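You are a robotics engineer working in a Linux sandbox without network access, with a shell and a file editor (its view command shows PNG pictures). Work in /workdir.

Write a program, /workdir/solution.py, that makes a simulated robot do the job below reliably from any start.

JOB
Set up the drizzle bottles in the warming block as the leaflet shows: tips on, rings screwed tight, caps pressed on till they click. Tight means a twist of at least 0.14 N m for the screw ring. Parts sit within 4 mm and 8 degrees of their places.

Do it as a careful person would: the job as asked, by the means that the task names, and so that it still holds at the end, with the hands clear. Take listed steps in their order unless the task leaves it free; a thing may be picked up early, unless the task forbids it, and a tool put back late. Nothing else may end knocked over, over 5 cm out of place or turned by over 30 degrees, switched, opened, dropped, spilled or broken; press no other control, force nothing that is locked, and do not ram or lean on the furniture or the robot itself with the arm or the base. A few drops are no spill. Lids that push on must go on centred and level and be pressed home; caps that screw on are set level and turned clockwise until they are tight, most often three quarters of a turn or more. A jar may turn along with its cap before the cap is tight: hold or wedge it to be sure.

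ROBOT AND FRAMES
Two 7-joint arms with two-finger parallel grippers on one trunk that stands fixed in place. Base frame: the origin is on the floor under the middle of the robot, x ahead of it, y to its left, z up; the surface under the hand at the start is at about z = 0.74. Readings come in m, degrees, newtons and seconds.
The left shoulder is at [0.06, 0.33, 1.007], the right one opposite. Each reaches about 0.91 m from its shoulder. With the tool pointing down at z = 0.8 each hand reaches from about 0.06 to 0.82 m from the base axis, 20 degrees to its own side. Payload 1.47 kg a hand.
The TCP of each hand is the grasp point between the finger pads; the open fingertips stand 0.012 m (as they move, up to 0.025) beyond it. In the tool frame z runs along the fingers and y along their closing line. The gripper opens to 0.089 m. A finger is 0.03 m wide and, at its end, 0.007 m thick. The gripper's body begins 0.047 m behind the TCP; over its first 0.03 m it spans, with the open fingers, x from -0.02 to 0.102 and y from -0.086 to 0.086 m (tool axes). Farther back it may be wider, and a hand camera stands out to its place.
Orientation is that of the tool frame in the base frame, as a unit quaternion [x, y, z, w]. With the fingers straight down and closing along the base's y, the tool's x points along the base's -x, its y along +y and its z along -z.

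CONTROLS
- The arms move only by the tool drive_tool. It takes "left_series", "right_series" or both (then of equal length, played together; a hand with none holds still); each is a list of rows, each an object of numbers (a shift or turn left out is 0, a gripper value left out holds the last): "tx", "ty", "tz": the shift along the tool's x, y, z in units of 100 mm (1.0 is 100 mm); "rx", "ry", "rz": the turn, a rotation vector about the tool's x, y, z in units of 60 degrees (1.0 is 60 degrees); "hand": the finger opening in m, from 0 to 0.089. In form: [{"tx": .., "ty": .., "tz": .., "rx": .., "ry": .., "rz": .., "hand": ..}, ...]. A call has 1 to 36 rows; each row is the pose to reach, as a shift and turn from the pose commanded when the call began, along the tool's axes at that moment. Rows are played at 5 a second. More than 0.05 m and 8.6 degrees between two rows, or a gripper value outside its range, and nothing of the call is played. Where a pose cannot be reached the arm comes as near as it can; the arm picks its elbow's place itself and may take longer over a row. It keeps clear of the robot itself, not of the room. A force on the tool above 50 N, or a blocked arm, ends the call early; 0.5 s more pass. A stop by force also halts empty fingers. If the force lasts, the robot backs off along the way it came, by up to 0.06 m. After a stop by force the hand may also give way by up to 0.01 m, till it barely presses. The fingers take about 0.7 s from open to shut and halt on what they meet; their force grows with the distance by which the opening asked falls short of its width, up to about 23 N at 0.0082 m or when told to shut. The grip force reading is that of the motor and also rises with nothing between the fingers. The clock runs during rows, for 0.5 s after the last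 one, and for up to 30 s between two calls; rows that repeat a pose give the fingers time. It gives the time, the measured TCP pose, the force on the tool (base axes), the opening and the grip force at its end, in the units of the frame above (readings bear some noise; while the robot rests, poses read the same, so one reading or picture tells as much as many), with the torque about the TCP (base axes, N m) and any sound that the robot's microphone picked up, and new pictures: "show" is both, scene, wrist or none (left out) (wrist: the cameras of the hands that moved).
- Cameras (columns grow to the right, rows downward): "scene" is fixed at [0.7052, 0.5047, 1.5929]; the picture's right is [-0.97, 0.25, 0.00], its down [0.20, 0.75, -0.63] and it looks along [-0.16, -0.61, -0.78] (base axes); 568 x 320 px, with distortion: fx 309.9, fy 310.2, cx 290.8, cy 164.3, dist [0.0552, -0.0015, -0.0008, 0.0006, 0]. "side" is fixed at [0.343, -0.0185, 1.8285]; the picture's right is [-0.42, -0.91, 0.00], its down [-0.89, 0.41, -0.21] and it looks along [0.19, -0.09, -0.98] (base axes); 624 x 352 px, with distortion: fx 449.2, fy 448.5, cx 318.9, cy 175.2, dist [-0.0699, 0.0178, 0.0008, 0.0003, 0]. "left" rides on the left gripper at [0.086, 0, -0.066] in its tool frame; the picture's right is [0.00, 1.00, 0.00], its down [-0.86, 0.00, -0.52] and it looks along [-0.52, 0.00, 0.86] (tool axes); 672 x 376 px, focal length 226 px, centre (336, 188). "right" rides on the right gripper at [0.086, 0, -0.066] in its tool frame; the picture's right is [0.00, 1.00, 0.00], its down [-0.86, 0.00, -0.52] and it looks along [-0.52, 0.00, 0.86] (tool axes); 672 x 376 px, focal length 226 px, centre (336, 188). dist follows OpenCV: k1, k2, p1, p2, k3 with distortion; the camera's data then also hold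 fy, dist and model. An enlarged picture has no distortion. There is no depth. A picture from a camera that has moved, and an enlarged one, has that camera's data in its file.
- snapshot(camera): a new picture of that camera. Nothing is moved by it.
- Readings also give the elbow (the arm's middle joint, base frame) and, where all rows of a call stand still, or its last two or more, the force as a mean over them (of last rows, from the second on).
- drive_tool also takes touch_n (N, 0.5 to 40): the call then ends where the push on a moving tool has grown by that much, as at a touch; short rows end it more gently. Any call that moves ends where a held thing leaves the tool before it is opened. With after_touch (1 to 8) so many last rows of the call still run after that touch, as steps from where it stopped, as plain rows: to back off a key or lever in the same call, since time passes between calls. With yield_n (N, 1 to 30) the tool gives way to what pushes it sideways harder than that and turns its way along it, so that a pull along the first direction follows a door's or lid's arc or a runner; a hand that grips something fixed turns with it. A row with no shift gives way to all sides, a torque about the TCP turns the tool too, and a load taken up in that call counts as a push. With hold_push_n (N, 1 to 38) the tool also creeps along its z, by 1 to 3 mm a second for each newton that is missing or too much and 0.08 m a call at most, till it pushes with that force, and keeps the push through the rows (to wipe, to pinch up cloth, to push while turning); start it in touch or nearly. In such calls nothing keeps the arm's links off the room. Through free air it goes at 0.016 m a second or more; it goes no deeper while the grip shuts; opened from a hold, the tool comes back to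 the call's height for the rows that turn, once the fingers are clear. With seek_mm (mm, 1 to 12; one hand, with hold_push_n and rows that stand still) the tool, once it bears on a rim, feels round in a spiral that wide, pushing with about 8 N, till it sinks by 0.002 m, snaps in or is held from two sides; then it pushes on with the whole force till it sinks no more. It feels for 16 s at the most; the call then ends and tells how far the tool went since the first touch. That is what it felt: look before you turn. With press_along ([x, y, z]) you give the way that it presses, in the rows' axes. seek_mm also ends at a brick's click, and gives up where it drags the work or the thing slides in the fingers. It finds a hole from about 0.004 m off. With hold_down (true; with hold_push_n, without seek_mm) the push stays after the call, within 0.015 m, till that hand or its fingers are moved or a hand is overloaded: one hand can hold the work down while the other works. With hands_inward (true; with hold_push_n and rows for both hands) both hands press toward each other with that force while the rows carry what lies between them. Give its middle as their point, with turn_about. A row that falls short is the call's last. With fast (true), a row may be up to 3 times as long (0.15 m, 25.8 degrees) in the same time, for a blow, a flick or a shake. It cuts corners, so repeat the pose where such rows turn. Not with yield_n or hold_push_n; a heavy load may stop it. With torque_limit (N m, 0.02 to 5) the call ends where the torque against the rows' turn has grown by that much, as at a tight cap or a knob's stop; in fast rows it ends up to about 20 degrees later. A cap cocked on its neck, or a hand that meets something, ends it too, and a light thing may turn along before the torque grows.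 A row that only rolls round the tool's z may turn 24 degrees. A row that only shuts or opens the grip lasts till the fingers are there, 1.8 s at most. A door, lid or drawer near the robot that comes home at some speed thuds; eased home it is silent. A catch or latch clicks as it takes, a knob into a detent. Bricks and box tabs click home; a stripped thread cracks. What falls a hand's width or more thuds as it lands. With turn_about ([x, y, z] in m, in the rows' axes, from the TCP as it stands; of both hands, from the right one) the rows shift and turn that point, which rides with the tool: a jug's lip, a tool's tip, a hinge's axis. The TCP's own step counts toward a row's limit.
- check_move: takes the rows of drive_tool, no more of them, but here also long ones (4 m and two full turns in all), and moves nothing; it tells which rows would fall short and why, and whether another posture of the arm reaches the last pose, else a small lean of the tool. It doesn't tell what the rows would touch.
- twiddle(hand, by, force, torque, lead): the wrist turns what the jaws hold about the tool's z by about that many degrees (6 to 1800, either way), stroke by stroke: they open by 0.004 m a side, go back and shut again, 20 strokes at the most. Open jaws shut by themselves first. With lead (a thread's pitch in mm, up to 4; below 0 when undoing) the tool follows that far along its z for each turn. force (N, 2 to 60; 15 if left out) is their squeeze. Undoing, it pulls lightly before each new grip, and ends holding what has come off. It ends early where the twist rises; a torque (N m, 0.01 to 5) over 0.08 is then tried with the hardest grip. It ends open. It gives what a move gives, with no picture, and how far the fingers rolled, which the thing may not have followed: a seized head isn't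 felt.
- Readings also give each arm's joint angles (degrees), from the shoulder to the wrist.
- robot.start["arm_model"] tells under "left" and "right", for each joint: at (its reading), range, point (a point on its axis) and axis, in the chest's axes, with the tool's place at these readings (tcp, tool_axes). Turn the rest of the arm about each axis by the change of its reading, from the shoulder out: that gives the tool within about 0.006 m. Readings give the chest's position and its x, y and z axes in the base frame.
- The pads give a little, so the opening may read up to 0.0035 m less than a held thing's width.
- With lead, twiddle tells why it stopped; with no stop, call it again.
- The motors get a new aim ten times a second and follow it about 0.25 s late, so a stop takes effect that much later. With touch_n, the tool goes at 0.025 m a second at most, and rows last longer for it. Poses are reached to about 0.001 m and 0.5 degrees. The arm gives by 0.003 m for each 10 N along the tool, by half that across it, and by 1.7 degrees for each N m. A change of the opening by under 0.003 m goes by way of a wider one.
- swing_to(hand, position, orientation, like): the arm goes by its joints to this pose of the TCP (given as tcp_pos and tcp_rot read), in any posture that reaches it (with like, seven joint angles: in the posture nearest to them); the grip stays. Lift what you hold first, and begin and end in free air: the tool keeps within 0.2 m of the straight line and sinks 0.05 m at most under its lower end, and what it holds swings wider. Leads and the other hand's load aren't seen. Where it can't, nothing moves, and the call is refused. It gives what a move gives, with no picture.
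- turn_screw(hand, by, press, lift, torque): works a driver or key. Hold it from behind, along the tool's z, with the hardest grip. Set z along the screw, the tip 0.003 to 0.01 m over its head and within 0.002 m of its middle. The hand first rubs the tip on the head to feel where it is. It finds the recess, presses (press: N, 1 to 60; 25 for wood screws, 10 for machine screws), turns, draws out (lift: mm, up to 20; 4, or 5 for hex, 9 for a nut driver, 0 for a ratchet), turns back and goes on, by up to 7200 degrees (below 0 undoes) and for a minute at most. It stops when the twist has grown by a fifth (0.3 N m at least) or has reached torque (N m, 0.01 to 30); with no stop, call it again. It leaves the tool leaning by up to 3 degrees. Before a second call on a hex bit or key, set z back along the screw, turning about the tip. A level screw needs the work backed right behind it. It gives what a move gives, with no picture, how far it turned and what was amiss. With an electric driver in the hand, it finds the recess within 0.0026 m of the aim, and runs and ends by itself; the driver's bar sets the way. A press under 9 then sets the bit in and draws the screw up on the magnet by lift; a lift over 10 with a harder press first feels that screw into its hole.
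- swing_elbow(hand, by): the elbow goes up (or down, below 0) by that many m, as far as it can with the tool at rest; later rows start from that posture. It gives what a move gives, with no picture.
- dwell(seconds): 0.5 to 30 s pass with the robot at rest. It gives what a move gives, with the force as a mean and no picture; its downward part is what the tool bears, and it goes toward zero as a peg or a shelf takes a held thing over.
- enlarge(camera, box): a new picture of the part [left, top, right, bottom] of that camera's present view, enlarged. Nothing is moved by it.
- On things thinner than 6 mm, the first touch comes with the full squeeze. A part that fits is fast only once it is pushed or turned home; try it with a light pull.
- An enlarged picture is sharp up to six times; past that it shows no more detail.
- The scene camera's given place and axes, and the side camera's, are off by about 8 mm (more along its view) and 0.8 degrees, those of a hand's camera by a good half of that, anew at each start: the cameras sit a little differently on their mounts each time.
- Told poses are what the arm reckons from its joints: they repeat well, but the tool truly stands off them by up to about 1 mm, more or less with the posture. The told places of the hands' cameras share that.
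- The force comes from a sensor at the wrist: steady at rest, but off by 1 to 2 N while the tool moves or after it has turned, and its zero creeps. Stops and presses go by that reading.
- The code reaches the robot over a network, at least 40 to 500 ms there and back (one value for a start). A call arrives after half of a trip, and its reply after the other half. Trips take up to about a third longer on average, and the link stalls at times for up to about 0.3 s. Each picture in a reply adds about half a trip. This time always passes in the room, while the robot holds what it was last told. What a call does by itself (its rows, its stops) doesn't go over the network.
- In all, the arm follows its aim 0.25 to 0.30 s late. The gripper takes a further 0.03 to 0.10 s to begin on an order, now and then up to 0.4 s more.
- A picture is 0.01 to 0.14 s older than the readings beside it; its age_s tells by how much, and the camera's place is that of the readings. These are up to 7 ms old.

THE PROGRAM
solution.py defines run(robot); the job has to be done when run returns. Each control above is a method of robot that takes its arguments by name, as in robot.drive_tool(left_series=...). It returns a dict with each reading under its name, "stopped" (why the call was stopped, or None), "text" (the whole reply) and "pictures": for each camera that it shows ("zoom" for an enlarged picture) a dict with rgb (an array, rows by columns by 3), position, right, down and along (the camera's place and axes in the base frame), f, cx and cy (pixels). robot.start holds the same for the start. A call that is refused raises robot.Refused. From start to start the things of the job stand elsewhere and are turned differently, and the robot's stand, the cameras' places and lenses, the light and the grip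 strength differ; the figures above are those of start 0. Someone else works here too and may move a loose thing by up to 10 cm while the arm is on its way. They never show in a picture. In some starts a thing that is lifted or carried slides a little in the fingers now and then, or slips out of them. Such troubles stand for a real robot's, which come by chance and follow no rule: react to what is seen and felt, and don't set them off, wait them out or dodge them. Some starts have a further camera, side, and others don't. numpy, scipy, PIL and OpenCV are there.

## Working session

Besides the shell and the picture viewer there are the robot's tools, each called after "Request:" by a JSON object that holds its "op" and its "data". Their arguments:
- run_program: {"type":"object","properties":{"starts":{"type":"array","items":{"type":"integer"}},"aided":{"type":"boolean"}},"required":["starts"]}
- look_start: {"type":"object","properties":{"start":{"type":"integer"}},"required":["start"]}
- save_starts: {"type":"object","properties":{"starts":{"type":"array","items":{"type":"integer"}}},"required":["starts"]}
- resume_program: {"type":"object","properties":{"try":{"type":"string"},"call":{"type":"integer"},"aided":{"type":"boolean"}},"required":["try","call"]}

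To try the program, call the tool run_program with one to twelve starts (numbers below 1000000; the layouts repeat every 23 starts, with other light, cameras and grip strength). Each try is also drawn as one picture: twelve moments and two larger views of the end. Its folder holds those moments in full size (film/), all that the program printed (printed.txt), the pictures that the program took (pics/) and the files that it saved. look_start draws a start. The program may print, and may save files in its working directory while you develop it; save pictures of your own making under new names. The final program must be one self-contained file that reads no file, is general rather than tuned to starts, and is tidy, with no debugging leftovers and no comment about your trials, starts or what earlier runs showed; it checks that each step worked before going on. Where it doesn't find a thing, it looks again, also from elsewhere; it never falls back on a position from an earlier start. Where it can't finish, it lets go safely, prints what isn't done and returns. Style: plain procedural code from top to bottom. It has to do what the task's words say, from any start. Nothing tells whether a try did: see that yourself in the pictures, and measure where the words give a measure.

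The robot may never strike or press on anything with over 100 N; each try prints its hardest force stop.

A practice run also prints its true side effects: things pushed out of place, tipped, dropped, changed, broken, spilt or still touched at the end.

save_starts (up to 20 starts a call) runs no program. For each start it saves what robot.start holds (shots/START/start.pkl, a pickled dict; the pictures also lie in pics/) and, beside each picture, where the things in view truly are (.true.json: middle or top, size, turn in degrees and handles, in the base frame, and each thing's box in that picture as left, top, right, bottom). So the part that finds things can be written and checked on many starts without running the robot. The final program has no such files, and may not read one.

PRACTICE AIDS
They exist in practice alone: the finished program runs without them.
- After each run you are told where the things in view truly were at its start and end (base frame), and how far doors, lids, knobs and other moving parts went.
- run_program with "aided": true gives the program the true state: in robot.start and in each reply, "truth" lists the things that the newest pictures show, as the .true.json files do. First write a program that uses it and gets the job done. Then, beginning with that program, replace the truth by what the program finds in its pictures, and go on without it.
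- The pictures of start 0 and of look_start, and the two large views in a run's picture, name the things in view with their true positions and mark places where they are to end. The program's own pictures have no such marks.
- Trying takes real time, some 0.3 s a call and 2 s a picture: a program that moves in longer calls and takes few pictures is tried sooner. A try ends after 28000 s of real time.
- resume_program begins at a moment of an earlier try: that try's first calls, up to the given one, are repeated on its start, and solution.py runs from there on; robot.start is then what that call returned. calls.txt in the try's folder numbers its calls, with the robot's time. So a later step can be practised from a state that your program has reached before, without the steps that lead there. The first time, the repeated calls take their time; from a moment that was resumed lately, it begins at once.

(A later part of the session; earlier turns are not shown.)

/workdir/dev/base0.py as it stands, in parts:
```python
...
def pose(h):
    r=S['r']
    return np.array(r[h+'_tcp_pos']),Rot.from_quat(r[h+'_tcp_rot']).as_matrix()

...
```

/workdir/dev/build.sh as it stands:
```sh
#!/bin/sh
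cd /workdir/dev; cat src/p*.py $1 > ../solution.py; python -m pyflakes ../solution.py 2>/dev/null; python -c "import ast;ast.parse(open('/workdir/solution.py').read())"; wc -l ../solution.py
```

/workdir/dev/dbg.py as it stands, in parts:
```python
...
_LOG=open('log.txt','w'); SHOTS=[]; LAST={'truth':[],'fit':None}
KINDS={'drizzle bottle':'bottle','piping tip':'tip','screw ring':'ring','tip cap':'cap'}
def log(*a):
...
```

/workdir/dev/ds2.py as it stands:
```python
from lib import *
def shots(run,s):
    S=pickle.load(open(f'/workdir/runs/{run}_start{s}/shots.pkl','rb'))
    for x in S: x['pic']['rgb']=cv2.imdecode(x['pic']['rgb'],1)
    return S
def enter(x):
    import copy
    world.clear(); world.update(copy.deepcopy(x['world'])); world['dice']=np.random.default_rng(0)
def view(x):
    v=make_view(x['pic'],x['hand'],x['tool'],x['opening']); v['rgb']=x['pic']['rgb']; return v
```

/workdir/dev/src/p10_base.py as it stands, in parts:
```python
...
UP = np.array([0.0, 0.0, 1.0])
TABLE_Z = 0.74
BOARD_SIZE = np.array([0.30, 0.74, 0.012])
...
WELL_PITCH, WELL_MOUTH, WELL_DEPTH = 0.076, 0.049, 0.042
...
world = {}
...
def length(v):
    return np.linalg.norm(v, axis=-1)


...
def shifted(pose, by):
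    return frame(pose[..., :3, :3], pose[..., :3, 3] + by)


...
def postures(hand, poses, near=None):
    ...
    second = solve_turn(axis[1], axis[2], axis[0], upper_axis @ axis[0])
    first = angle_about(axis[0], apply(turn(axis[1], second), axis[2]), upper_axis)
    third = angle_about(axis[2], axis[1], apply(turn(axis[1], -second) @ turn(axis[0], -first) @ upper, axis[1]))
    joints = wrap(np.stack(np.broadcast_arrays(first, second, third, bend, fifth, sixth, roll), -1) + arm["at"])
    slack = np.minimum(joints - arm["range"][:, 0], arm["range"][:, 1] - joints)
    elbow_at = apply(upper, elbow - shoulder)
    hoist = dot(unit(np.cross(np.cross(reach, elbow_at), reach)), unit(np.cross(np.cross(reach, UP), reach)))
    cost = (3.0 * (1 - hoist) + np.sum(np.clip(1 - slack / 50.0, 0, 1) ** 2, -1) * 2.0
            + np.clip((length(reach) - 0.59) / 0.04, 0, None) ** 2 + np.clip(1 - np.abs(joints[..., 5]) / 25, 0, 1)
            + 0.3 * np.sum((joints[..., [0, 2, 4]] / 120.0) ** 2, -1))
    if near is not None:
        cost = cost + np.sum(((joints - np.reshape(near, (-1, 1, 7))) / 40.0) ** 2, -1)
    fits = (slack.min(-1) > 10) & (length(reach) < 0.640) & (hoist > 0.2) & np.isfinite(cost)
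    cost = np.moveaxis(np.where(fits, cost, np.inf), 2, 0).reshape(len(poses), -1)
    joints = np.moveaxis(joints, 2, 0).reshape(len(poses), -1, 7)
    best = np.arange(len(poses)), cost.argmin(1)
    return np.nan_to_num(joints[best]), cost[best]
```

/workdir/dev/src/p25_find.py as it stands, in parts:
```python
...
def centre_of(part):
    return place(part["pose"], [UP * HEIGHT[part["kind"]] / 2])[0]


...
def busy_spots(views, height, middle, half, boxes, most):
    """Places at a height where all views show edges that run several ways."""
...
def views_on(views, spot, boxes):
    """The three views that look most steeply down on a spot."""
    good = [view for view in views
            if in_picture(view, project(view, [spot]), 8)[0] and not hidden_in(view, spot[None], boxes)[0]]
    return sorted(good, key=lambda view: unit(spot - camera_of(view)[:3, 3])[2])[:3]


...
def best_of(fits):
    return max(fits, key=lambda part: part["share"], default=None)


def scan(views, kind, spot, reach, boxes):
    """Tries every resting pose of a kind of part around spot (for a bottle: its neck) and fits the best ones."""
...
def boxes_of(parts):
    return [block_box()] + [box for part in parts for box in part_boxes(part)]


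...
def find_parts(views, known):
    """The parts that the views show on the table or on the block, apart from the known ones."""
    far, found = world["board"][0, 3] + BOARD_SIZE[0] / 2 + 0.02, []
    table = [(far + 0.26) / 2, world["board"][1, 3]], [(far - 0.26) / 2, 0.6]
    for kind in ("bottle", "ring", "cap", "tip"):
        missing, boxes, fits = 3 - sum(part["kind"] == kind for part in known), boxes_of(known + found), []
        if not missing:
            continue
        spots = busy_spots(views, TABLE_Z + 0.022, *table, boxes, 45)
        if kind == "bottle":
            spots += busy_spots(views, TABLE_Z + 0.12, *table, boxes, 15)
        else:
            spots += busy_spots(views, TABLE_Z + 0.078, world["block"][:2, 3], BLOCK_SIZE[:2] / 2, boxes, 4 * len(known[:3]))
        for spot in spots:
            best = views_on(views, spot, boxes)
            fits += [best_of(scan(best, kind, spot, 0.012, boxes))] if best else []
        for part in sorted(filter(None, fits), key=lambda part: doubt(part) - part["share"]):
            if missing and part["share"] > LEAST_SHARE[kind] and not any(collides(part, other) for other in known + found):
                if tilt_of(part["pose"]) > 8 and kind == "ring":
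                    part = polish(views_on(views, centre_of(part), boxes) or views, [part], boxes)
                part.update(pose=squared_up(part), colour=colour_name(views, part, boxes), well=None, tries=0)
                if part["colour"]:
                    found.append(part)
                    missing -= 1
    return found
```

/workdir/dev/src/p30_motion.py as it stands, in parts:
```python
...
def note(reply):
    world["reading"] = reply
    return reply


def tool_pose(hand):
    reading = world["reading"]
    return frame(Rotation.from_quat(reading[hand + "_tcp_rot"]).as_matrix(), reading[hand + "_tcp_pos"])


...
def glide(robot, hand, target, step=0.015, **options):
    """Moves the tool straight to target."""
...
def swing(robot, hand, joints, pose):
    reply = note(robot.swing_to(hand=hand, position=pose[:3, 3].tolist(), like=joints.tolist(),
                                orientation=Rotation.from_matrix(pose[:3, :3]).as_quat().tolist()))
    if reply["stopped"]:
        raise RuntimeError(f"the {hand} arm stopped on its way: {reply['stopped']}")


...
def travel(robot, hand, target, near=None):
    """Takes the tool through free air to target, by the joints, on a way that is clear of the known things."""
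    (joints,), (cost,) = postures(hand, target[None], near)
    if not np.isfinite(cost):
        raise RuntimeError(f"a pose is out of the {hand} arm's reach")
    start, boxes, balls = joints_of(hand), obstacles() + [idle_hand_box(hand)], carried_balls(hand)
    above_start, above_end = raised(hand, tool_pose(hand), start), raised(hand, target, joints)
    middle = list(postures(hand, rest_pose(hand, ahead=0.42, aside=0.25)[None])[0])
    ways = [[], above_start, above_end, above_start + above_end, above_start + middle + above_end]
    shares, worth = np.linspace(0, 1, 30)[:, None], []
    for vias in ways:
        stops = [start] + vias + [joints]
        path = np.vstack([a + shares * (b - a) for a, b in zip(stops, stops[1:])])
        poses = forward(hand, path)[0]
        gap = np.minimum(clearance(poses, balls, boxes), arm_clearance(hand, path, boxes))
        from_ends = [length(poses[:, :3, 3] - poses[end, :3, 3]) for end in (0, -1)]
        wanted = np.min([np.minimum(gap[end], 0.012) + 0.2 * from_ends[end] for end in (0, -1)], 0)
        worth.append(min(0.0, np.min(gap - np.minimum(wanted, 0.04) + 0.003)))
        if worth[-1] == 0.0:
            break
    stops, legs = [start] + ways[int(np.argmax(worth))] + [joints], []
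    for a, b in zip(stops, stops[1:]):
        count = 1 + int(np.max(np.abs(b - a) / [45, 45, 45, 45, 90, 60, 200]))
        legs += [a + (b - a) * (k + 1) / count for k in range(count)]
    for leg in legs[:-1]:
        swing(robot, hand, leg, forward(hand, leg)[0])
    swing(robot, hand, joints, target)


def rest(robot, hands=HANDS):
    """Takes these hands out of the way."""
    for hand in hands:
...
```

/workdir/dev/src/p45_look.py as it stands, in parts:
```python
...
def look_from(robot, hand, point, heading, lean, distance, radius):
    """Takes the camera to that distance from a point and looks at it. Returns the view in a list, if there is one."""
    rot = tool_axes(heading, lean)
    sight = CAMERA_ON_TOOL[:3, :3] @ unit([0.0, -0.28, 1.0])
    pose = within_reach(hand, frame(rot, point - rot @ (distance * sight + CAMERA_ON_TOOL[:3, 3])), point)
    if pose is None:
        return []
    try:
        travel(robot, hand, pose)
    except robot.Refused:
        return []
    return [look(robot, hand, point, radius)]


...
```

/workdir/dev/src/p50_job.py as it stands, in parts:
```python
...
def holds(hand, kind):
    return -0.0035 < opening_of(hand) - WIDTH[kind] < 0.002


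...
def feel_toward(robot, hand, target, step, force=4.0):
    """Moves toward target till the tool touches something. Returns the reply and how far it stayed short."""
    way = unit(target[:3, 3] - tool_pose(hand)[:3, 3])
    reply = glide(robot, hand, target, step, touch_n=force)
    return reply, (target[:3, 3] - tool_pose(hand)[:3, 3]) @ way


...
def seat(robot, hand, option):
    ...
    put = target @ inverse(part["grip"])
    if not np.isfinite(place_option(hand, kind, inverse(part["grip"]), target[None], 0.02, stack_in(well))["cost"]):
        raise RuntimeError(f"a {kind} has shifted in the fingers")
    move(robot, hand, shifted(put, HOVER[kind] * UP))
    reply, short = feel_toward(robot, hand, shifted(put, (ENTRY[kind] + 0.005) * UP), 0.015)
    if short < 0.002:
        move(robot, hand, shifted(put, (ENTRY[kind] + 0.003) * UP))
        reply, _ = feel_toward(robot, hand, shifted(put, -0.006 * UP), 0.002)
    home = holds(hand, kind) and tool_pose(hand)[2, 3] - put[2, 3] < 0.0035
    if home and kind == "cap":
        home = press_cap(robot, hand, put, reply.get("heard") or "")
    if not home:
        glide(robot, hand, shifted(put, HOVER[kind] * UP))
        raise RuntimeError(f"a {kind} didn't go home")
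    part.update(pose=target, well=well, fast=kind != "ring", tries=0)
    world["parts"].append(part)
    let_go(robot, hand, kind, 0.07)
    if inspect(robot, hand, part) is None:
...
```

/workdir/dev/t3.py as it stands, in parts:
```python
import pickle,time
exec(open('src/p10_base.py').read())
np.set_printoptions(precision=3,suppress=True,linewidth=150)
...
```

View /workdir/runs/010_start0/film.png

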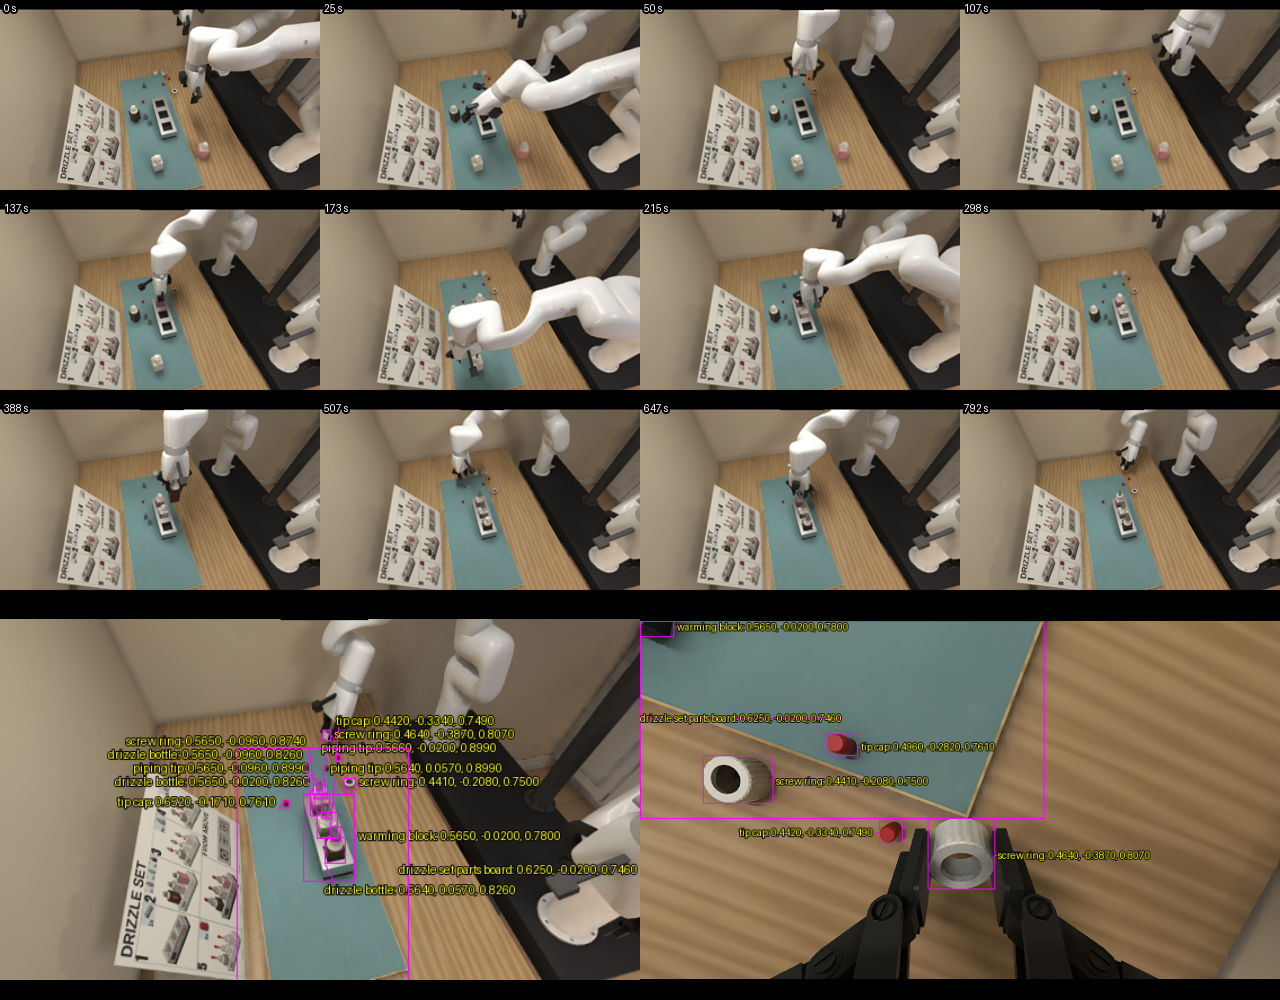

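```bash
cd /workdir/dev; export OMP_NUM_THREADS=1 OPENBLAS_NUM_THREADS=1; cat > t21.py <<'EOF'
from ds2 import *
np.set_printoptions(precision=3)
for s in (0,5):
    S=shots('010',s); n=next(i for i,x in enumerate(S) if x['tag']!='survey'); enter(S[n]); world['parts']=[]
    V=[view(x) for x in S[:n]]; boxes=boxes_of([])
    far=world["board"][0, 3] + BOARD_SIZE[0] / 2 + 0.02
    table = [(far + 0.26) / 2, world["board"][1, 3]], [(far - 0.26) / 2, 0.6]
    spots=np.array(busy_spots(V,TABLE_Z+0.12,*table,boxes,100))
    T={tuple(t['centre']) for x in S[:n] for t in x['truth'] if t['name']=='drizzle bottle'}
    for c in T:
        top=np.array(c)+0.045*UP; d=length(spots[:,:2]-top[:2]); k=d.argmin()
        vs=views_on(V,spots[k],boxes); f=best_of(scan(vs,'bottle',spots[k],0.012,boxes))
        g=best_of(scan(views_on(V,top,boxes),'bottle',top,0.012,boxes))
        print(s,c,'rank',k,'of',len(spots),'d',round(d[k],3),[V.index(v) if 0 else [i for i,u in enumerate(V) if u is v][0] for v in vs],f and (round(f['share'],2),centre_of(f)),g and round(g['share'],2))
EOF
python t21.py
```

```text
0 (0.657, 0.222, 0.812) rank 6 of 100 d 0.009 [6, 0, 5] (np.float64(0.42), array([0.658, 0.222, 0.812])) 0.42
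0 (0.433, 0.214, 0.8) rank 10 of 100 d 0.006 [7, 8, 9] (np.float64(0.43), array([0.433, 0.214, 0.801])) 0.36
0 (0.714, -0.063, 0.812) rank 24 of 100 d 0.012 [14, 5, 9] (np.float64(0.58), array([ 0.713, -0.062,  0.814])) 0.58
5 (0.708, 0.072, 0.812) rank 22 of 100 d 0.011 [5, 2, 14] (np.float64(0.5), array([0.709, 0.073, 0.814])) 0.5
5 (0.723, 0.308, 0.812) rank 5 of 100 d 0.012 [6, 5, 0] (np.float64(0.48), array([0.723, 0.309, 0.812])) 0.48
5 (0.532, 0.088, 0.812) rank 18 of 100 d 0.011 [0, 3, 4] (np.float64(0.54), array([0.533, 0.088, 0.813])) 0.54
```

```bash
cd /workdir/dev; cat > ed.py <<'EOF'
def sub(f,a,b):
    f='/workdir/dev/'+f; s=open(f).read(); assert s.count(a)==1,(f,a,s.count(a)); open(f,'w').write(s.replace(a,b))
EOF
python - <<'EOF'
from ed import sub
f='src/p10_base.py'
sub(f,'''np.clip((length(reach) - 0.59) / 0.04, 0, None) ** 2 + np.clip(1 - np.abs(joints[..., 5]) / 25, 0, 1)
''','''np.clip((length(reach) - 0.59) / 0.04, 0, None) ** 2 + np.clip(np.abs(joints[..., 4]) / 30 - 2.5, 0, None)
''')
sub(f,'''    fits = (slack.min(-1) > 10) & (length(reach) < 0.640) & (hoist > 0.2) & np.isfinite(cost)
''','''    fits = (slack.min(-1) > 10) & (length(reach) < 0.640) & (hoist > 0.2) & (np.abs(joints[..., 4]) < 120)
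''')
sub(f,'np.where(fits, cost, np.inf), 2, 0)','np.where(fits & np.isfinite(cost), cost, np.inf), 2, 0)')
f='src/p30_motion.py'
sub(f,'''    reply = note(robot.swing_to(hand=hand, position=pose[:3, 3].tolist(), like=joints.tolist(),
                                orientation=Rotation.from_matrix(pose[:3, :3]).as_quat().tolist()))
    if reply["stopped"]:
''','''    """Moves the tool to pose by the joints or, if the robot won't do that, in a straight line."""
    try:
        reply = note(robot.swing_to(hand=hand, position=pose[:3, 3].tolist(), like=joints.tolist(),
                                    orientation=Rotation.from_matrix(pose[:3, :3]).as_quat().tolist()))
    except robot.Refused:
        reply = glide(robot, hand, pose)
    if reply["stopped"]:
''')
sub(f,'''    swing(robot, hand, joints, target)

''','''    swing(robot, hand, joints, target)
    if length(target[:3, 3] - tool_pose(hand)[:3, 3]) > 0.02:
        raise RuntimeError(f"the {hand} arm fell short of a pose")

''')
sub('src/p45_look.py','''    try:
        travel(robot, hand, pose)
    except robot.Refused:
        return []
''','''    travel(robot, hand, pose)
''')
sub('src/p25_find.py','*table, boxes, 15)','*table, boxes, 45)')
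f='src/p50_job.py'
sub(f,'''    home = holds(hand, kind) and tool_pose(hand)[2, 3] - put[2, 3] < 0.0035
''','''    for force in (8.0, 12.0, 15.0) * (kind == "bottle"):
        if 0.002 < tool_pose(hand)[2, 3] - put[2, 3] < WELL_DEPTH - 0.004:
            feel_toward(robot, hand, shifted(put, -0.006 * UP), 0.002, force)
    home = holds(hand, kind) and tool_pose(hand)[2, 3] - put[2, 3] < 0.0035
''')
EOF
export OMP_NUM_THREADS=1 OPENBLAS_NUM_THREADS=1
python t15.py 3 $(seq 0 11) > a.txt 2>&1 & python t15.py 4 $(seq 12 22) > b.txt 2>&1; wait; cat a.txt b.txt | grep -E "FAIL|NO |inf|RELAY|Error" | cut -c1-260; ./build.sh dbg.py
```

```text
== 3 12 boxed cap RELAY(l c2.5 pick0 put0 t0)
== 4 12 boxed cap RELAY(l c3.8 pick0 put0 t0)
== 5 12 ring t0@[0.79 0.06] l w2 c5.3 pick30 b-30 1s | cap t180@[ 0.49 -0.22] RELAY(r c5.4 pick0 put55 t125) l w2 c3.8 pick0 b-90 4s
== 7 12 boxed cap RELAY(l c2.7 pick0 put0 t0)
== 8 12 tip t108@[0.54 0.11] r w1 c16.3 pick1 b107 0s | cap t92@[ 0.69 -0.3 ] RELAY(r c3.4 pick2 put0 t90) r w2 c3.8 pick0 b90 2s
== 12 12 boxed tip RELAY(r c0.7 pick0 put0 t0) | bottle t90@[0.65 0.39] RELAY(l c3.4 pick10 put80 t0) l w2 c0.2 pick0 b0 1s
== 16 12 tip t107@[ 0.77 -0.37] RELAY(r c8.0 pick3 put3 t107) r w0 c6.6 pick7 b100 1s | ring t0@[ 0.72 -0.04] r w2 c5.1 pick10 b10 1s
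== 18 12 boxed tip RELAY(l c3.8 pick0 put0 t0)
== 19 12 bottle t90@[0.65 0.46] RELAY(l c3.1 pick10 put80 t0) l w1 c0.2 pick0 b0 1s
1717 ../solution.py
```

Request:
{"op": "run_program", "data": {"starts": [4,8,9,11,12,13,15,16,17,18,19,22], "aided": true}}

```text
start 4: the program ran to its end; ended at 1350 s after 518 calls; force stops 0; side effects: none; picture: runs/011_start4/film.png
truly, at the start (base frame, m): drizzle bottle middle [0.656, 0.201, 0.812], turned 25.0 degrees; piping tip middle [0.511, -0.161, 0.76], turned -35.0 degrees; drizzle bottle middle [0.646, 0.352, 0.812], turned 174.0 degrees; piping tip middle [0.803, 0.085, 0.772], turned 39.0 degrees; drizzle bottle middle [0.757, 0.332, 0.812], turned -3.0 degrees; piping tip middle [0.614, -0.293, 0.772], turned 175.0 degrees; screw ring middle [0.518, 0.115, 0.759], turned 53.0 degrees; tip cap middle [0.682, 0.023, 0.761], turned 82.0 degrees; screw ring middle [0.697, -0.269, 0.762], turned 172.0 degrees; tip cap middle [0.631, -0.388, 0.749], turned 27.0 degrees; screw ring middle [0.598, -0.132, 0.762], turned 127.0 degrees; tip cap middle [0.621, -0.248, 0.761], turned -105.0 degrees; warming block middle [0.615, 0.03, 0.78], turned -90.0 degrees; drizzle set parts board middle [0.675, 0.03, 0.746], turned -90.0 degrees
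truly, at the end (base frame, m): drizzle bottle middle [0.615, 0.106, 0.826], turned -89.0 degrees; piping tip middle [0.615, 0.03, 0.899], turned -1.0 degrees; drizzle bottle middle [0.615, 0.03, 0.826], turned 91.0 degrees; piping tip middle [0.616, 0.106, 0.899], turned 26.0 degrees; drizzle bottle middle [0.615, -0.046, 0.826], turned -89.0 degrees; piping tip middle [0.615, -0.046, 0.899], turned 14.0 degrees; screw ring middle [0.615, -0.046, 0.874], turned -58.0 degrees; tip cap middle [0.616, 0.106, 0.92], turned 76.0 degrees; screw ring middle [0.615, 0.03, 0.874], turned -23.0 degrees; tip cap middle [0.615, -0.046, 0.92], turned -96.0 degrees; screw ring middle [0.615, 0.106, 0.874], turned -172.0 degrees; tip cap middle [0.615, 0.03, 0.92], turned 106.0 degrees
Setback: a bottle didn't go home
All three bottles are set up.

start 8: the program ran to its end; ended at 1250 s after 507 calls; force stops 0; side effects: none; picture: runs/011_start8/film.png
truly, at the start (base frame, m): drizzle bottle middle [0.599, 0.26, 0.812], turned 14.0 degrees; piping tip middle [0.539, 0.114, 0.748], turned 65.0 degrees; drizzle bottle middle [0.819, 0.103, 0.812], turned -15.0 degrees; piping tip middle [0.523, -0.09, 0.76], turned -82.0 degrees; drizzle bottle middle [0.812, 0.276, 0.812], turned 29.0 degrees; piping tip middle [0.521, -0.152, 0.76], turned 111.0 degrees; screw ring middle [0.578, -0.163, 0.762], turned 3.0 degrees; tip cap middle [0.524, 0.138, 0.749], turned -10.0 degrees; screw ring middle [0.856, -0.225, 0.762], turned 24.0 degrees; tip cap middle [0.57, -0.3, 0.749], turned -178.0 degrees; screw ring middle [0.714, -0.214, 0.762], turned -143.0 degrees; tip cap middle [0.692, -0.303, 0.747], turned -178.0 degrees; warming block middle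 [0.665, 0.08, 0.78], turned -90.0 degrees
truly, at the end (base frame, m): drizzle bottle middle [0.665, 0.156, 0.826], turned 1.0 degrees; piping tip middle [0.664, 0.004, 0.899], turned 1.0 degrees; drizzle bottle middle [0.665, 0.08, 0.826], turned -89.0 degrees; piping tip middle [0.665, 0.08, 0.899], turned -121.0 degrees; drizzle bottle middle [0.664, 0.004, 0.826], turned -89.0 degrees; piping tip middle [0.665, 0.156, 0.899], turned -130.0 degrees; screw ring middle [0.664, 0.004, 0.874], turned -164.0 degrees; tip cap middle [0.665, 0.08, 0.92], turned 96.0 degrees; screw ring middle [0.665, 0.08, 0.874], turned -94.0 degrees; tip cap middle [0.664, 0.004, 0.92], turned -40.0 degrees; screw ring middle [0.665, 0.156, 0.874], turned 82.0 degrees; tip cap middle [0.665, 0.156, 0.92], turned -133.0 degrees
All three bottles are set up.

start 9: the program ran to its end; ended at 300 s after 220 calls; force stops 0; side effects: none; picture: runs/011_start9/film.png
truly, at the start (base frame, m): drizzle bottle middle [0.62, 0.447, 0.762], turned 16.0 degrees; piping tip middle [0.651, -0.289, 0.772], turned -72.0 degrees; drizzle bottle middle [0.369, 0.17, 0.762], turned 171.0 degrees; piping tip middle [0.712, -0.412, 0.76], turned -57.0 degrees; drizzle bottle middle [0.381, 0.285, 0.762], turned 74.0 degrees; piping tip middle [0.728, -0.32, 0.772], turned -133.0 degrees; screw ring middle [0.663, -0.344, 0.762], turned -80.0 degrees; tip cap middle [0.749, 0.045, 0.761], turned 125.0 degrees; screw ring middle [0.477, -0.403, 0.756], turned 31.0 degrees; tip cap middle [0.67, 0.017, 0.761], turned 78.0 degrees; screw ring middle [0.484, -0.119, 0.762], turned 167.0 degrees; tip cap middle [0.624, -0.153, 0.761], turned 90.0 degrees; warming block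 middle [0.565, -0.02, 0.78], turned -90.0 degrees; drizzle set parts board middle [0.625, -0.02, 0.746], turned -90.0 degrees
truly, at the end (base frame, m): drizzle bottle middle [0.564, 0.055, 0.826], turned 180.0 degrees; piping tip middle [0.651, -0.289, 0.772], turned -71.0 degrees; drizzle bottle middle [0.369, 0.17, 0.762], turned 171.0 degrees; piping tip middle [0.712, -0.412, 0.76], turned -57.0 degrees; drizzle bottle middle [0.381, 0.285, 0.762], turned 74.0 degrees; piping tip middle [0.728, -0.32, 0.772], turned -133.0 degrees; screw ring middle [0.663, -0.344, 0.762], turned -80.0 degrees; tip cap middle [0.749, 0.045, 0.761], turned 125.0 degrees; screw ring middle [0.477, -0.403, 0.756], turned 30.0 degrees; tip cap middle [0.67, 0.017, 0.761], turned 78.0 degrees; screw ring middle [0.484, -0.119, 0.762], turned 167.0 degrees; tip cap middle [0.624, -0.153, 0.761], turned 90.0 degrees
Setback: the right arm fell short of a pose
Setback: the right arm fell short of a pose
Setback: the right arm fell short of a pose
Setback: the right arm fell short of a pose
Setback: the right arm fell short of a pose
Setback: the right arm fell short of a pose
Setback: the right arm fell short of a pose
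Setback: the right arm fell short of a pose
Setback: the right arm fell short of a pose
Setback: the right arm fell short of a pose
Setback: the right arm fell short of a pose
Setback: the right arm fell short of a pose
Setback: the right arm fell short of a pose
Setback: the right arm fell short of a pose
Setback: the right arm fell short of a pose
Setback: the right arm fell short of a pose
Setback: the right arm fell short of a pose
Setback: the right arm fell short of a pose
Setback: the right arm fell short of a pose
Setback: the right arm fell short of a pose
Setback: the right arm fell short of a pose
Setback: the right arm fell short of a pose
Setback: the right arm fell short of a pose
Setback: the right arm fell short of a pose
Setback: the right arm fell short of a pose
Setback: the right arm fell short of a pose
Not done (wells count from the right): bottle at well 1, bottle at well 2, tip at well 1, tip at well 2, tip at well 3, ring at well 1, ring at well 2, ring at well 3, cap at well 1, cap at well 2, cap at well 3

start 11: the program ran to its end; ended at 1418 s after 575 calls; force stops 0; side effects: none; picture: runs/011_start11/film.png
truly, at the start (base frame, m): drizzle bottle middle [0.641, 0.299, 0.812], turned -101.0 degrees; piping tip middle [0.671, -0.107, 0.772], turned 48.0 degrees; drizzle bottle middle [0.396, 0.249, 0.762], turned -174.0 degrees; piping tip middle [0.723, -0.156, 0.772], turned -96.0 degrees; drizzle bottle middle [0.568, 0.205, 0.812], turned 158.0 degrees; piping tip middle [0.755, -0.081, 0.772], turned -114.0 degrees; screw ring middle [0.419, 0.086, 0.75], turned 26.0 degrees; tip cap middle [0.427, -0.192, 0.747], turned -112.0 degrees; screw ring middle [0.455, -0.274, 0.757], turned -90.0 degrees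; tip cap middle [0.422, -0.035, 0.749], turned -37.0 degrees; screw ring middle [0.727, -0.345, 0.762], turned 170.0 degrees; tip cap middle [0.727, -0.4, 0.749], turned 165.0 degrees; warming block middle [0.565, -0.02, 0.78], turned -90.0 degrees; drizzle set parts board middle [0.625, -0.02, 0.746], turned -90.0 degrees
truly, at the end (base frame, m): drizzle bottle middle [0.565, 0.056, 0.826], turned 1.0 degrees; piping tip middle [0.565, -0.095, 0.899], turned -173.0 degrees; drizzle bottle middle [0.566, -0.021, 0.826], turned -91.0 degrees; piping tip middle [0.566, -0.021, 0.899], turned 36.0 degrees; drizzle bottle middle [0.565, -0.096, 0.826], turned -178.0 degrees; piping tip middle [0.565, 0.056, 0.899], turned -97.0 degrees; screw ring middle [0.565, -0.096, 0.874], turned 178.0 degrees; tip cap middle [0.565, 0.056, 0.92], turned 169.0 degrees; screw ring middle [0.565, 0.056, 0.874], turned -164.0 degrees; tip cap middle [0.566, -0.021, 0.92], turned 97.0 degrees; screw ring middle [0.566, -0.021, 0.874], turned 18.0 degrees; tip cap middle [0.565, -0.095, 0.92], turned 179.0 degrees
Setback: the seat for a bottle doesn't look as it should
Setback: no tip is at hand
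Setback: no tip is at hand
All three bottles are set up.

start 12: the program ran to its end; ended at 2018 s after 962 calls; force stops 0; side effects: none; picture: runs/011_start12/film.png
truly, at the start (base frame, m): drizzle bottle middle [0.651, 0.392, 0.762], turned -138.0 degrees; piping tip middle [0.676, -0.052, 0.772], turned 58.0 degrees; drizzle bottle middle [0.513, 0.099, 0.812], turned 132.0 degrees; piping tip middle [0.639, -0.003, 0.772], turned 45.0 degrees; drizzle bottle middle [0.672, 0.164, 0.812], turned -50.0 degrees; piping tip middle [0.535, -0.23, 0.772], turned 164.0 degrees; screw ring middle [0.465, -0.256, 0.758], turned -107.0 degrees; tip cap middle [0.433, -0.029, 0.749], turned -30.0 degrees; screw ring middle [0.604, -0.409, 0.762], turned -2.0 degrees; tip cap middle [0.719, -0.419, 0.761], turned -104.0 degrees; screw ring middle [0.439, -0.145, 0.75], turned -135.0 degrees; tip cap middle [0.476, -0.306, 0.761], turned -18.0 degrees; warming block middle [0.565, -0.07, 0.78], turned -90.0 degrees; drizzle set parts board middle [0.625, -0.07, 0.746], turned -90.0 degrees
truly, at the end (base frame, m): drizzle bottle middle [0.564, -0.07, 0.826], turned 0.0 degrees; piping tip middle [0.676, -0.052, 0.772], turned 58.0 degrees; drizzle bottle middle [0.513, 0.099, 0.812], turned 132.0 degrees; piping tip middle [0.699, -0.26, 0.772], turned -44.0 degrees; drizzle bottle middle [0.566, -0.147, 0.826], turned -90.0 degrees; piping tip middle [0.535, -0.23, 0.772], turned 164.0 degrees; screw ring middle [0.465, -0.256, 0.758], turned -107.0 degrees; tip cap middle [0.433, -0.029, 0.749], turned -30.0 degrees; screw ring middle [0.604, -0.409, 0.762], turned -2.0 degrees; tip cap middle [0.719, -0.419, 0.761], turned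 -104.0 degrees; screw ring middle [0.439, -0.145, 0.75], turned -135.0 degrees; tip cap middle [0.476, -0.306, 0.761], turned -18.0 degrees
Setback: no bottle is at hand
Setback: no bottle is at hand
Setback: no bottle is at hand
Setback: no bottle is at hand
Setback: no bottle is at hand
Setback: no bottle is at hand
Setback: no bottle is at hand
Setback: no bottle is at hand
Setback: no bottle is at hand
Setback: no bottle is at hand
Setback: no bottle is at hand
Setback: no bottle is at hand
Setback: no bottle is at hand
Setback: no bottle is at hand
Setback: no bottle is at hand
Setback: no bottle is at hand
Setback: no bottle is at hand
Setback: no bottle is at hand
Setback: no bottle is at hand
Setback: no bottle is at hand
Setback: no bottle is at hand
Setback: no bottle is at hand
Setback: no bottle is at hand
Setback: no bottle is at hand
Setback: no bottle is at hand
Setback: no bottle is at hand
Not done (wells count from the right): bottle at well 3, tip at well 1, tip at well 2, tip at well 3, ring at well 1, ring at well 2, ring at well 3, cap at well 1, cap at well 2, cap at well 3

start 13: the program did not end by itself; ended at 72 s after 52 calls; force stops 0; side effects: none; picture: runs/011_start13/film.png
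truly, at the start (base frame, m): drizzle bottle middle [0.694, 0.254, 0.812], turned 49.0 degrees; piping tip middle [0.539, -0.271, 0.748], turned 102.0 degrees; drizzle bottle middle [0.649, 0.101, 0.812], turned 96.0 degrees; piping tip middle [0.731, -0.246, 0.772], turned -6.0 degrees; drizzle bottle middle [0.836, 0.125, 0.812], turned -139.0 degrees; piping tip middle [0.709, -0.311, 0.772], turned -17.0 degrees; screw ring middle [0.599, -0.429, 0.762], turned 104.0 degrees; tip cap middle [0.549, -0.401, 0.749], turned 147.0 degrees; screw ring middle [0.794, -0.04, 0.762], turned 88.0 degrees; tip cap middle [0.635, -0.371, 0.761], turned 66.0 degrees; screw ring middle [0.854, -0.147, 0.762], turned -169.0 degrees; tip cap middle [0.553, -0.363, 0.749], turned 46.0 degrees; warming block middle [0.665, -0.07, 0.78], turned -90.0 degrees
truly, at the end (base frame, m): drizzle bottle middle [0.694, 0.254, 0.812], turned 49.0 degrees; piping tip middle [0.539, -0.271, 0.748], turned 102.0 degrees; drizzle bottle middle [0.649, 0.101, 0.812], turned 96.0 degrees; piping tip middle [0.731, -0.246, 0.772], turned -6.0 degrees; drizzle bottle middle [0.836, 0.125, 0.812], turned -139.0 degrees; piping tip middle [0.709, -0.311, 0.772], turned -17.0 degrees; screw ring middle [0.599, -0.429, 0.762], turned 104.0 degrees; tip cap middle [0.549, -0.401, 0.749], turned 147.0 degrees; screw ring middle [0.794, -0.04, 0.762], turned 88.0 degrees; tip cap middle [0.635, -0.371, 0.761], turned 66.0 degrees; screw ring middle [0.854, -0.147, 0.762], turned -169.0 degrees; tip cap middle [0.553, -0.363, 0.749], turned 46.0 degrees; warming block middle [0.665, -0.07, 0.78], turned -90.0 degrees

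start 15: the program ran to its end; ended at 1255 s after 564 calls; force stops 0; side effects: none; picture: runs/011_start15/film.png
truly, at the start (base frame, m): drizzle bottle middle [0.572, 0.454, 0.762], turned 10.0 degrees; piping tip middle [0.686, -0.053, 0.772], turned -135.0 degrees; drizzle bottle middle [0.379, 0.122, 0.762], turned 111.0 degrees; piping tip middle [0.682, -0.371, 0.772], turned 85.0 degrees; drizzle bottle middle [0.7, 0.045, 0.812], turned 165.0 degrees; piping tip middle [0.702, -0.318, 0.772], turned -136.0 degrees; screw ring middle [0.521, -0.381, 0.762], turned -73.0 degrees; tip cap middle [0.479, 0.076, 0.761], turned -123.0 degrees; screw ring middle [0.748, -0.222, 0.762], turned -104.0 degrees; tip cap middle [0.708, -0.118, 0.761], turned -50.0 degrees; screw ring middle [0.658, -0.209, 0.762], turned -15.0 degrees; tip cap middle [0.437, -0.123, 0.749], turned -63.0 degrees; warming block middle [0.565, -0.02, 0.78], turned -90.0 degrees; drizzle set parts board middle [0.625, -0.02, 0.746], turned -90.0 degrees
truly, at the end (base frame, m): drizzle bottle middle [0.565, 0.056, 0.826], turned -178.0 degrees; piping tip middle [0.565, 0.056, 0.899], turned -31.0 degrees; drizzle bottle middle [0.565, -0.02, 0.826], turned -179.0 degrees; piping tip middle [0.565, -0.02, 0.899], turned -44.0 degrees; drizzle bottle middle [0.564, -0.096, 0.826], turned 90.0 degrees; piping tip middle [0.565, -0.096, 0.899], turned -136.0 degrees; screw ring middle [0.565, 0.056, 0.874], turned -33.0 degrees; tip cap middle [0.565, -0.02, 0.92], turned -34.0 degrees; screw ring middle [0.565, -0.02, 0.874], turned -118.0 degrees; tip cap middle [0.565, -0.096, 0.92], turned -36.0 degrees; screw ring middle [0.564, -0.096, 0.874],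 turned -164.0 degrees; tip cap middle [0.565, 0.056, 0.92], turned 87.0 degrees
Setback: the seat for a bottle doesn't look as it should
Setback: a ring wasn't grasped
Setback: a ring isn't where it was seen
All three bottles are set up.

start 16: the program ran to its end; ended at 1861 s after 993 calls; force stops 0; side effects: none; picture: runs/011_start16/film.png
truly, at the start (base frame, m): drizzle bottle middle [0.755, 0.337, 0.812], turned 47.0 degrees; piping tip middle [0.596, -0.258, 0.772], turned -40.0 degrees; drizzle bottle middle [0.707, 0.153, 0.812], turned -101.0 degrees; piping tip middle [0.766, -0.374, 0.748], turned 44.0 degrees; drizzle bottle middle [0.721, 0.077, 0.812], turned -137.0 degrees; piping tip middle [0.777, -0.255, 0.772], turned 176.0 degrees; screw ring middle [0.503, -0.331, 0.75], turned -78.0 degrees; tip cap middle [0.486, -0.203, 0.749], turned 107.0 degrees; screw ring middle [0.785, -0.143, 0.762], turned 114.0 degrees; tip cap middle [0.601, -0.301, 0.761], turned -123.0 degrees; screw ring middle [0.718, -0.043, 0.762], turned 42.0 degrees; tip cap middle [0.475, -0.056, 0.749], turned 15.0 degrees; warming block middle [0.615, 0.03, 0.78], turned -90.0 degrees; drizzle set parts board middle [0.675, 0.03, 0.746], turned -90.0 degrees
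truly, at the end (base frame, m): drizzle bottle middle [0.615, 0.107, 0.826], turned 90.0 degrees; piping tip middle [0.701, -0.007, 0.76], turned -144.0 degrees; drizzle bottle middle [0.615, 0.03, 0.826], turned -179.0 degrees; piping tip middle [0.616, 0.107, 0.899], turned -3.0 degrees; drizzle bottle middle [0.615, -0.046, 0.826], turned -180.0 degrees; piping tip middle [0.615, -0.046, 0.899], turned -140.0 degrees; screw ring middle [0.615, 0.03, 0.874], turned 148.0 degrees; tip cap middle [0.616, 0.107, 0.92], turned -117.0 degrees; screw ring middle [0.615, 0.107, 0.874], turned -34.0 degrees; tip cap middle [0.615, -0.046, 0.92], turned 57.0 degrees; screw ring middle [0.615, -0.046, 0.874], turned -62.0 degrees; tip cap middle [0.462, 0.078, 0.749], turned 77.0 degrees
Setback: no tip is at hand
Setback: a cap didn't go home
Setback: a cap didn't go home
Setback: a cap didn't go home
Setback: a cap didn't go home
Setback: a cap didn't go home
Setback: a cap didn't go home
Setback: a cap didn't go home
Setback: a cap didn't go home
Setback: a cap didn't go home
Setback: a cap didn't go home
Setback: a cap didn't go home
Setback: a cap didn't go home
Setback: a cap didn't go home
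Setback: a cap didn't go home
Setback: a cap didn't go home
Setback: a cap didn't go home
Setback: a cap didn't go home
Setback: a cap didn't go home
Setback: a cap didn't go home
Setback: a cap didn't go home
Setback: a cap didn't go home
Setback: a cap didn't go home
Setback: a cap didn't go home
Setback: a cap didn't go home
Setback: a cap didn't go home
Not done (wells count from the right): cap at well 2

start 17: the program ran to its end; ended at 1384 s after 544 calls; force stops 0; side effects: none; picture: runs/011_start17/film.png
truly, at the start (base frame, m): drizzle bottle middle [0.375, 0.236, 0.762], turned -52.0 degrees; piping tip middle [0.724, -0.398, 0.772], turned -23.0 degrees; drizzle bottle middle [0.442, -0.026, 0.8], turned -63.0 degrees; piping tip middle [0.69, -0.113, 0.772], turned -176.0 degrees; drizzle bottle middle [0.605, 0.256, 0.812], turned 18.0 degrees; piping tip middle [0.717, -0.255, 0.772], turned 96.0 degrees; screw ring middle [0.666, 0.005, 0.762], turned -7.0 degrees; tip cap middle [0.636, -0.232, 0.761], turned -156.0 degrees; screw ring middle [0.614, -0.401, 0.762], turned 107.0 degrees; tip cap middle [0.466, -0.393, 0.749], turned 150.0 degrees; screw ring middle [0.43, -0.158, 0.75], turned 82.0 degrees; tip cap middle [0.443, -0.253, 0.749], turned 117.0 degrees; warming block middle [0.565, -0.07, 0.78], turned -90.0 degrees; drizzle set parts board middle [0.625, -0.07, 0.746], turned -90.0 degrees
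truly, at the end (base frame, m): drizzle bottle middle [0.565, 0.007, 0.826], turned 90.0 degrees; piping tip middle [0.565, -0.146, 0.899], turned -124.0 degrees; drizzle bottle middle [0.565, -0.07, 0.826], turned -89.0 degrees; piping tip middle [0.565, 0.007, 0.899], turned -63.0 degrees; drizzle bottle middle [0.565, -0.146, 0.826], turned 91.0 degrees; piping tip middle [0.565, -0.069, 0.899], turned 130.0 degrees; screw ring middle [0.565, 0.007, 0.874], turned 38.0 degrees; tip cap middle [0.565, -0.146, 0.92], turned -6.0 degrees; screw ring middle [0.565, -0.146, 0.874], turned -132.0 degrees; tip cap middle [0.565, -0.069, 0.92], turned 121.0 degrees; screw ring middle [0.565, -0.07, 0.874], turned 86.0 degrees; tip cap middle [0.565, 0.007, 0.92], turned 133.0 degrees
Setback: the right arm fell short of a pose
Setback: the seat for a bottle doesn't look as it should
Setback: no ring is at hand
All three bottles are set up.

start 18: the program did not end by itself; ended at 87 s after 54 calls; force stops 0; side effects: none; picture: runs/011_start18/film.png
truly, at the start (base frame, m): drizzle bottle middle [0.638, 0.443, 0.812], turned 5.0 degrees; piping tip middle [0.808, -0.096, 0.772], turned -113.0 degrees; drizzle bottle middle [0.828, 0.191, 0.812], turned 19.0 degrees; piping tip middle [0.741, 0.17, 0.772], turned -16.0 degrees; drizzle bottle middle [0.476, 0.363, 0.762], turned 91.0 degrees; piping tip middle [0.651, -0.329, 0.76], turned -139.0 degrees; screw ring middle [0.541, 0.093, 0.75], turned 41.0 degrees; tip cap middle [0.749, -0.12, 0.761], turned 72.0 degrees; screw ring middle [0.527, -0.068, 0.75], turned -57.0 degrees; tip cap middle [0.544, -0.006, 0.749], turned 98.0 degrees; screw ring middle [0.774, -0.284, 0.762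], turned 27.0 degrees; tip cap middle [0.691, -0.104, 0.761], turned 104.0 degrees; warming block middle [0.665, 0.08, 0.78], turned -90.0 degrees; drizzle set parts board middle [0.725, 0.08, 0.746], turned -90.0 degrees
truly, at the end (base frame, m): drizzle bottle middle [0.638, 0.443, 0.812], turned 5.0 degrees; piping tip middle [0.808, -0.096, 0.772], turned -113.0 degrees; drizzle bottle middle [0.828, 0.191, 0.812], turned 19.0 degrees; piping tip middle [0.741, 0.17, 0.772], turned -16.0 degrees; drizzle bottle middle [0.476, 0.363, 0.762], turned 91.0 degrees; piping tip middle [0.651, -0.329, 0.76], turned -139.0 degrees; screw ring middle [0.541, 0.093, 0.75], turned 41.0 degrees; tip cap middle [0.749, -0.12, 0.761], turned 72.0 degrees; screw ring middle [0.527, -0.068, 0.75], turned -57.0 degrees; tip cap middle [0.544, -0.006, 0.749], turned 98.0 degrees; screw ring middle [0.774, -0.284, 0.762], turned 27.0 degrees; tip cap middle [0.691, -0.104, 0.761], turned 104.0 degrees; warming block middle [0.665, 0.08, 0.78], turned -90.0 degrees

start 19: the program ran to its end; ended at 1266 s after 507 calls; force stops 0; side effects: none; picture: runs/011_start19/film.png
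truly, at the start (base frame, m): drizzle bottle middle [0.486, 0.277, 0.812], turned -96.0 degrees; piping tip middle [0.428, -0.329, 0.76], turned -113.0 degrees; drizzle bottle middle [0.433, 0.039, 0.8], turned -63.0 degrees; piping tip middle [0.751, -0.184, 0.772], turned -131.0 degrees; drizzle bottle middle [0.646, 0.456, 0.762], turned 117.0 degrees; piping tip middle [0.448, -0.186, 0.76], turned -29.0 degrees; screw ring middle [0.745, 0.021, 0.762], turned -80.0 degrees; tip cap middle [0.492, -0.373, 0.761], turned 1.0 degrees; screw ring middle [0.508, -0.269, 0.762], turned 116.0 degrees; tip cap middle [0.66, -0.383, 0.761], turned -114.0 degrees; screw ring middle [0.646, 0.003, 0.762], turned -97.0 degrees; tip cap middle [0.431, -0.034, 0.749], turned -173.0 degrees; warming block middle [0.565, -0.02, 0.78], turned -90.0 degrees; drizzle set parts board middle [0.625, -0.02, 0.746], turned -90.0 degrees
truly, at the end (base frame, m): drizzle bottle middle [0.565, 0.057, 0.826], turned 0.0 degrees; piping tip middle [0.566, -0.096, 0.899], turned 83.0 degrees; drizzle bottle middle [0.565, -0.02, 0.826], turned -90.0 degrees; piping tip middle [0.566, -0.02, 0.899], turned -100.0 degrees; drizzle bottle middle [0.565, -0.096, 0.826], turned -90.0 degrees; piping tip middle [0.564, 0.057, 0.899], turned -75.0 degrees; screw ring middle [0.565, 0.057, 0.874], turned 69.0 degrees; tip cap middle [0.564, 0.057, 0.92], turned -81.0 degrees; screw ring middle [0.565, -0.096, 0.874], turned -45.0 degrees; tip cap middle [0.566, -0.096, 0.92], turned -5.0 degrees; screw ring middle [0.565, -0.02, 0.874], turned -171.0 degrees; tip cap middle [0.566, -0.02, 0.92], turned -173.0 degrees
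Setback: the seat for a bottle doesn't look as it should
All three bottles are set up.

start 22: the program ran to its end; ended at 845 s after 539 calls; force stops 0; side effects: none; picture: runs/011_start22/film.png
truly, at the start (base frame, m): drizzle bottle middle [0.721, -0.134, 0.812], turned -55.0 degrees; piping tip middle [0.63, 0.081, 0.772], turned -60.0 degrees; drizzle bottle middle [0.425, 0.247, 0.762], turned -103.0 degrees; piping tip middle [0.58, -0.4, 0.772], turned -79.0 degrees; drizzle bottle middle [0.699, 0.288, 0.812], turned 116.0 degrees; piping tip middle [0.49, -0.177, 0.76], turned 11.0 degrees; screw ring middle [0.774, -0.26, 0.762], turned -125.0 degrees; tip cap middle [0.753, -0.028, 0.761], turned -47.0 degrees; screw ring middle [0.76, -0.409, 0.762], turned 163.0 degrees; tip cap middle [0.727, -0.333, 0.761], turned 42.0 degrees; screw ring middle [0.513, -0.114, 0.757], turned 41.0 degrees; tip cap middle [0.488, -0.044, 0.749], turned -51.0 degrees; warming block middle [0.615, -0.07, 0.78], turned -90.0 degrees
truly, at the end (base frame, m): drizzle bottle middle [0.615, 0.007, 0.826], turned 0.0 degrees; piping tip middle [0.63, 0.081, 0.772], turned -60.0 degrees; drizzle bottle middle [0.483, 0.116, 0.768], turned 33.0 degrees; piping tip middle [0.58, -0.4, 0.772], turned -79.0 degrees; drizzle bottle middle [0.616, -0.147, 0.826], turned -180.0 degrees; piping tip middle [0.49, -0.177, 0.76], turned 11.0 degrees; screw ring middle [0.774, -0.26, 0.762], turned -125.0 degrees; tip cap middle [0.753, -0.028, 0.761], turned -47.0 degrees; screw ring middle [0.76, -0.409, 0.762], turned 163.0 degrees; tip cap middle [0.727, -0.333, 0.761], turned 42.0 degrees; screw ring middle [0.513, -0.114, 0.757], turned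 41.0 degrees; tip cap middle [0.488, -0.044, 0.749], turned -51.0 degrees
Setback: the right arm fell short of a pose
Setback: the seat for a bottle doesn't look as it should
Setback: the right arm fell short of a pose
Setback: the right arm fell short of a pose
Setback: the right arm fell short of a pose
Setback: the right arm fell short of a pose
Setback: the right arm fell short of a pose
Setback: the right arm fell short of a pose
Setback: the right arm fell short of a pose
Setback: the right arm fell short of a pose
Setback: the right arm fell short of a pose
Setback: the right arm fell short of a pose
Setback: the right arm fell short of a pose
Setback: the right arm fell short of a pose
Setback: the right arm stopped on its way: stopped in row 2 (right hand): the held thing left the tool; the commanded pose is now the measured one
Setback: a bottle wasn't grasped
Setback: a bottle wasn't grasped
Setback: a bottle wasn't grasped
Setback: no grasp suits a bottle
Setback: no bottle is at hand
Setback: a bottle wasn't grasped
Setback: a bottle wasn't grasped
Setback: a bottle wasn't grasped
Setback: a bottle isn't where it was seen
Setback: a bottle wasn't grasped
Setback: a bottle isn't where it was seen
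Not done (wells count from the right): bottle at well 2, tip at well 1, tip at well 2, tip at well 3, ring at well 1, ring at well 2, ring at well 3, cap at well 1, cap at well 2, cap at well 3
```

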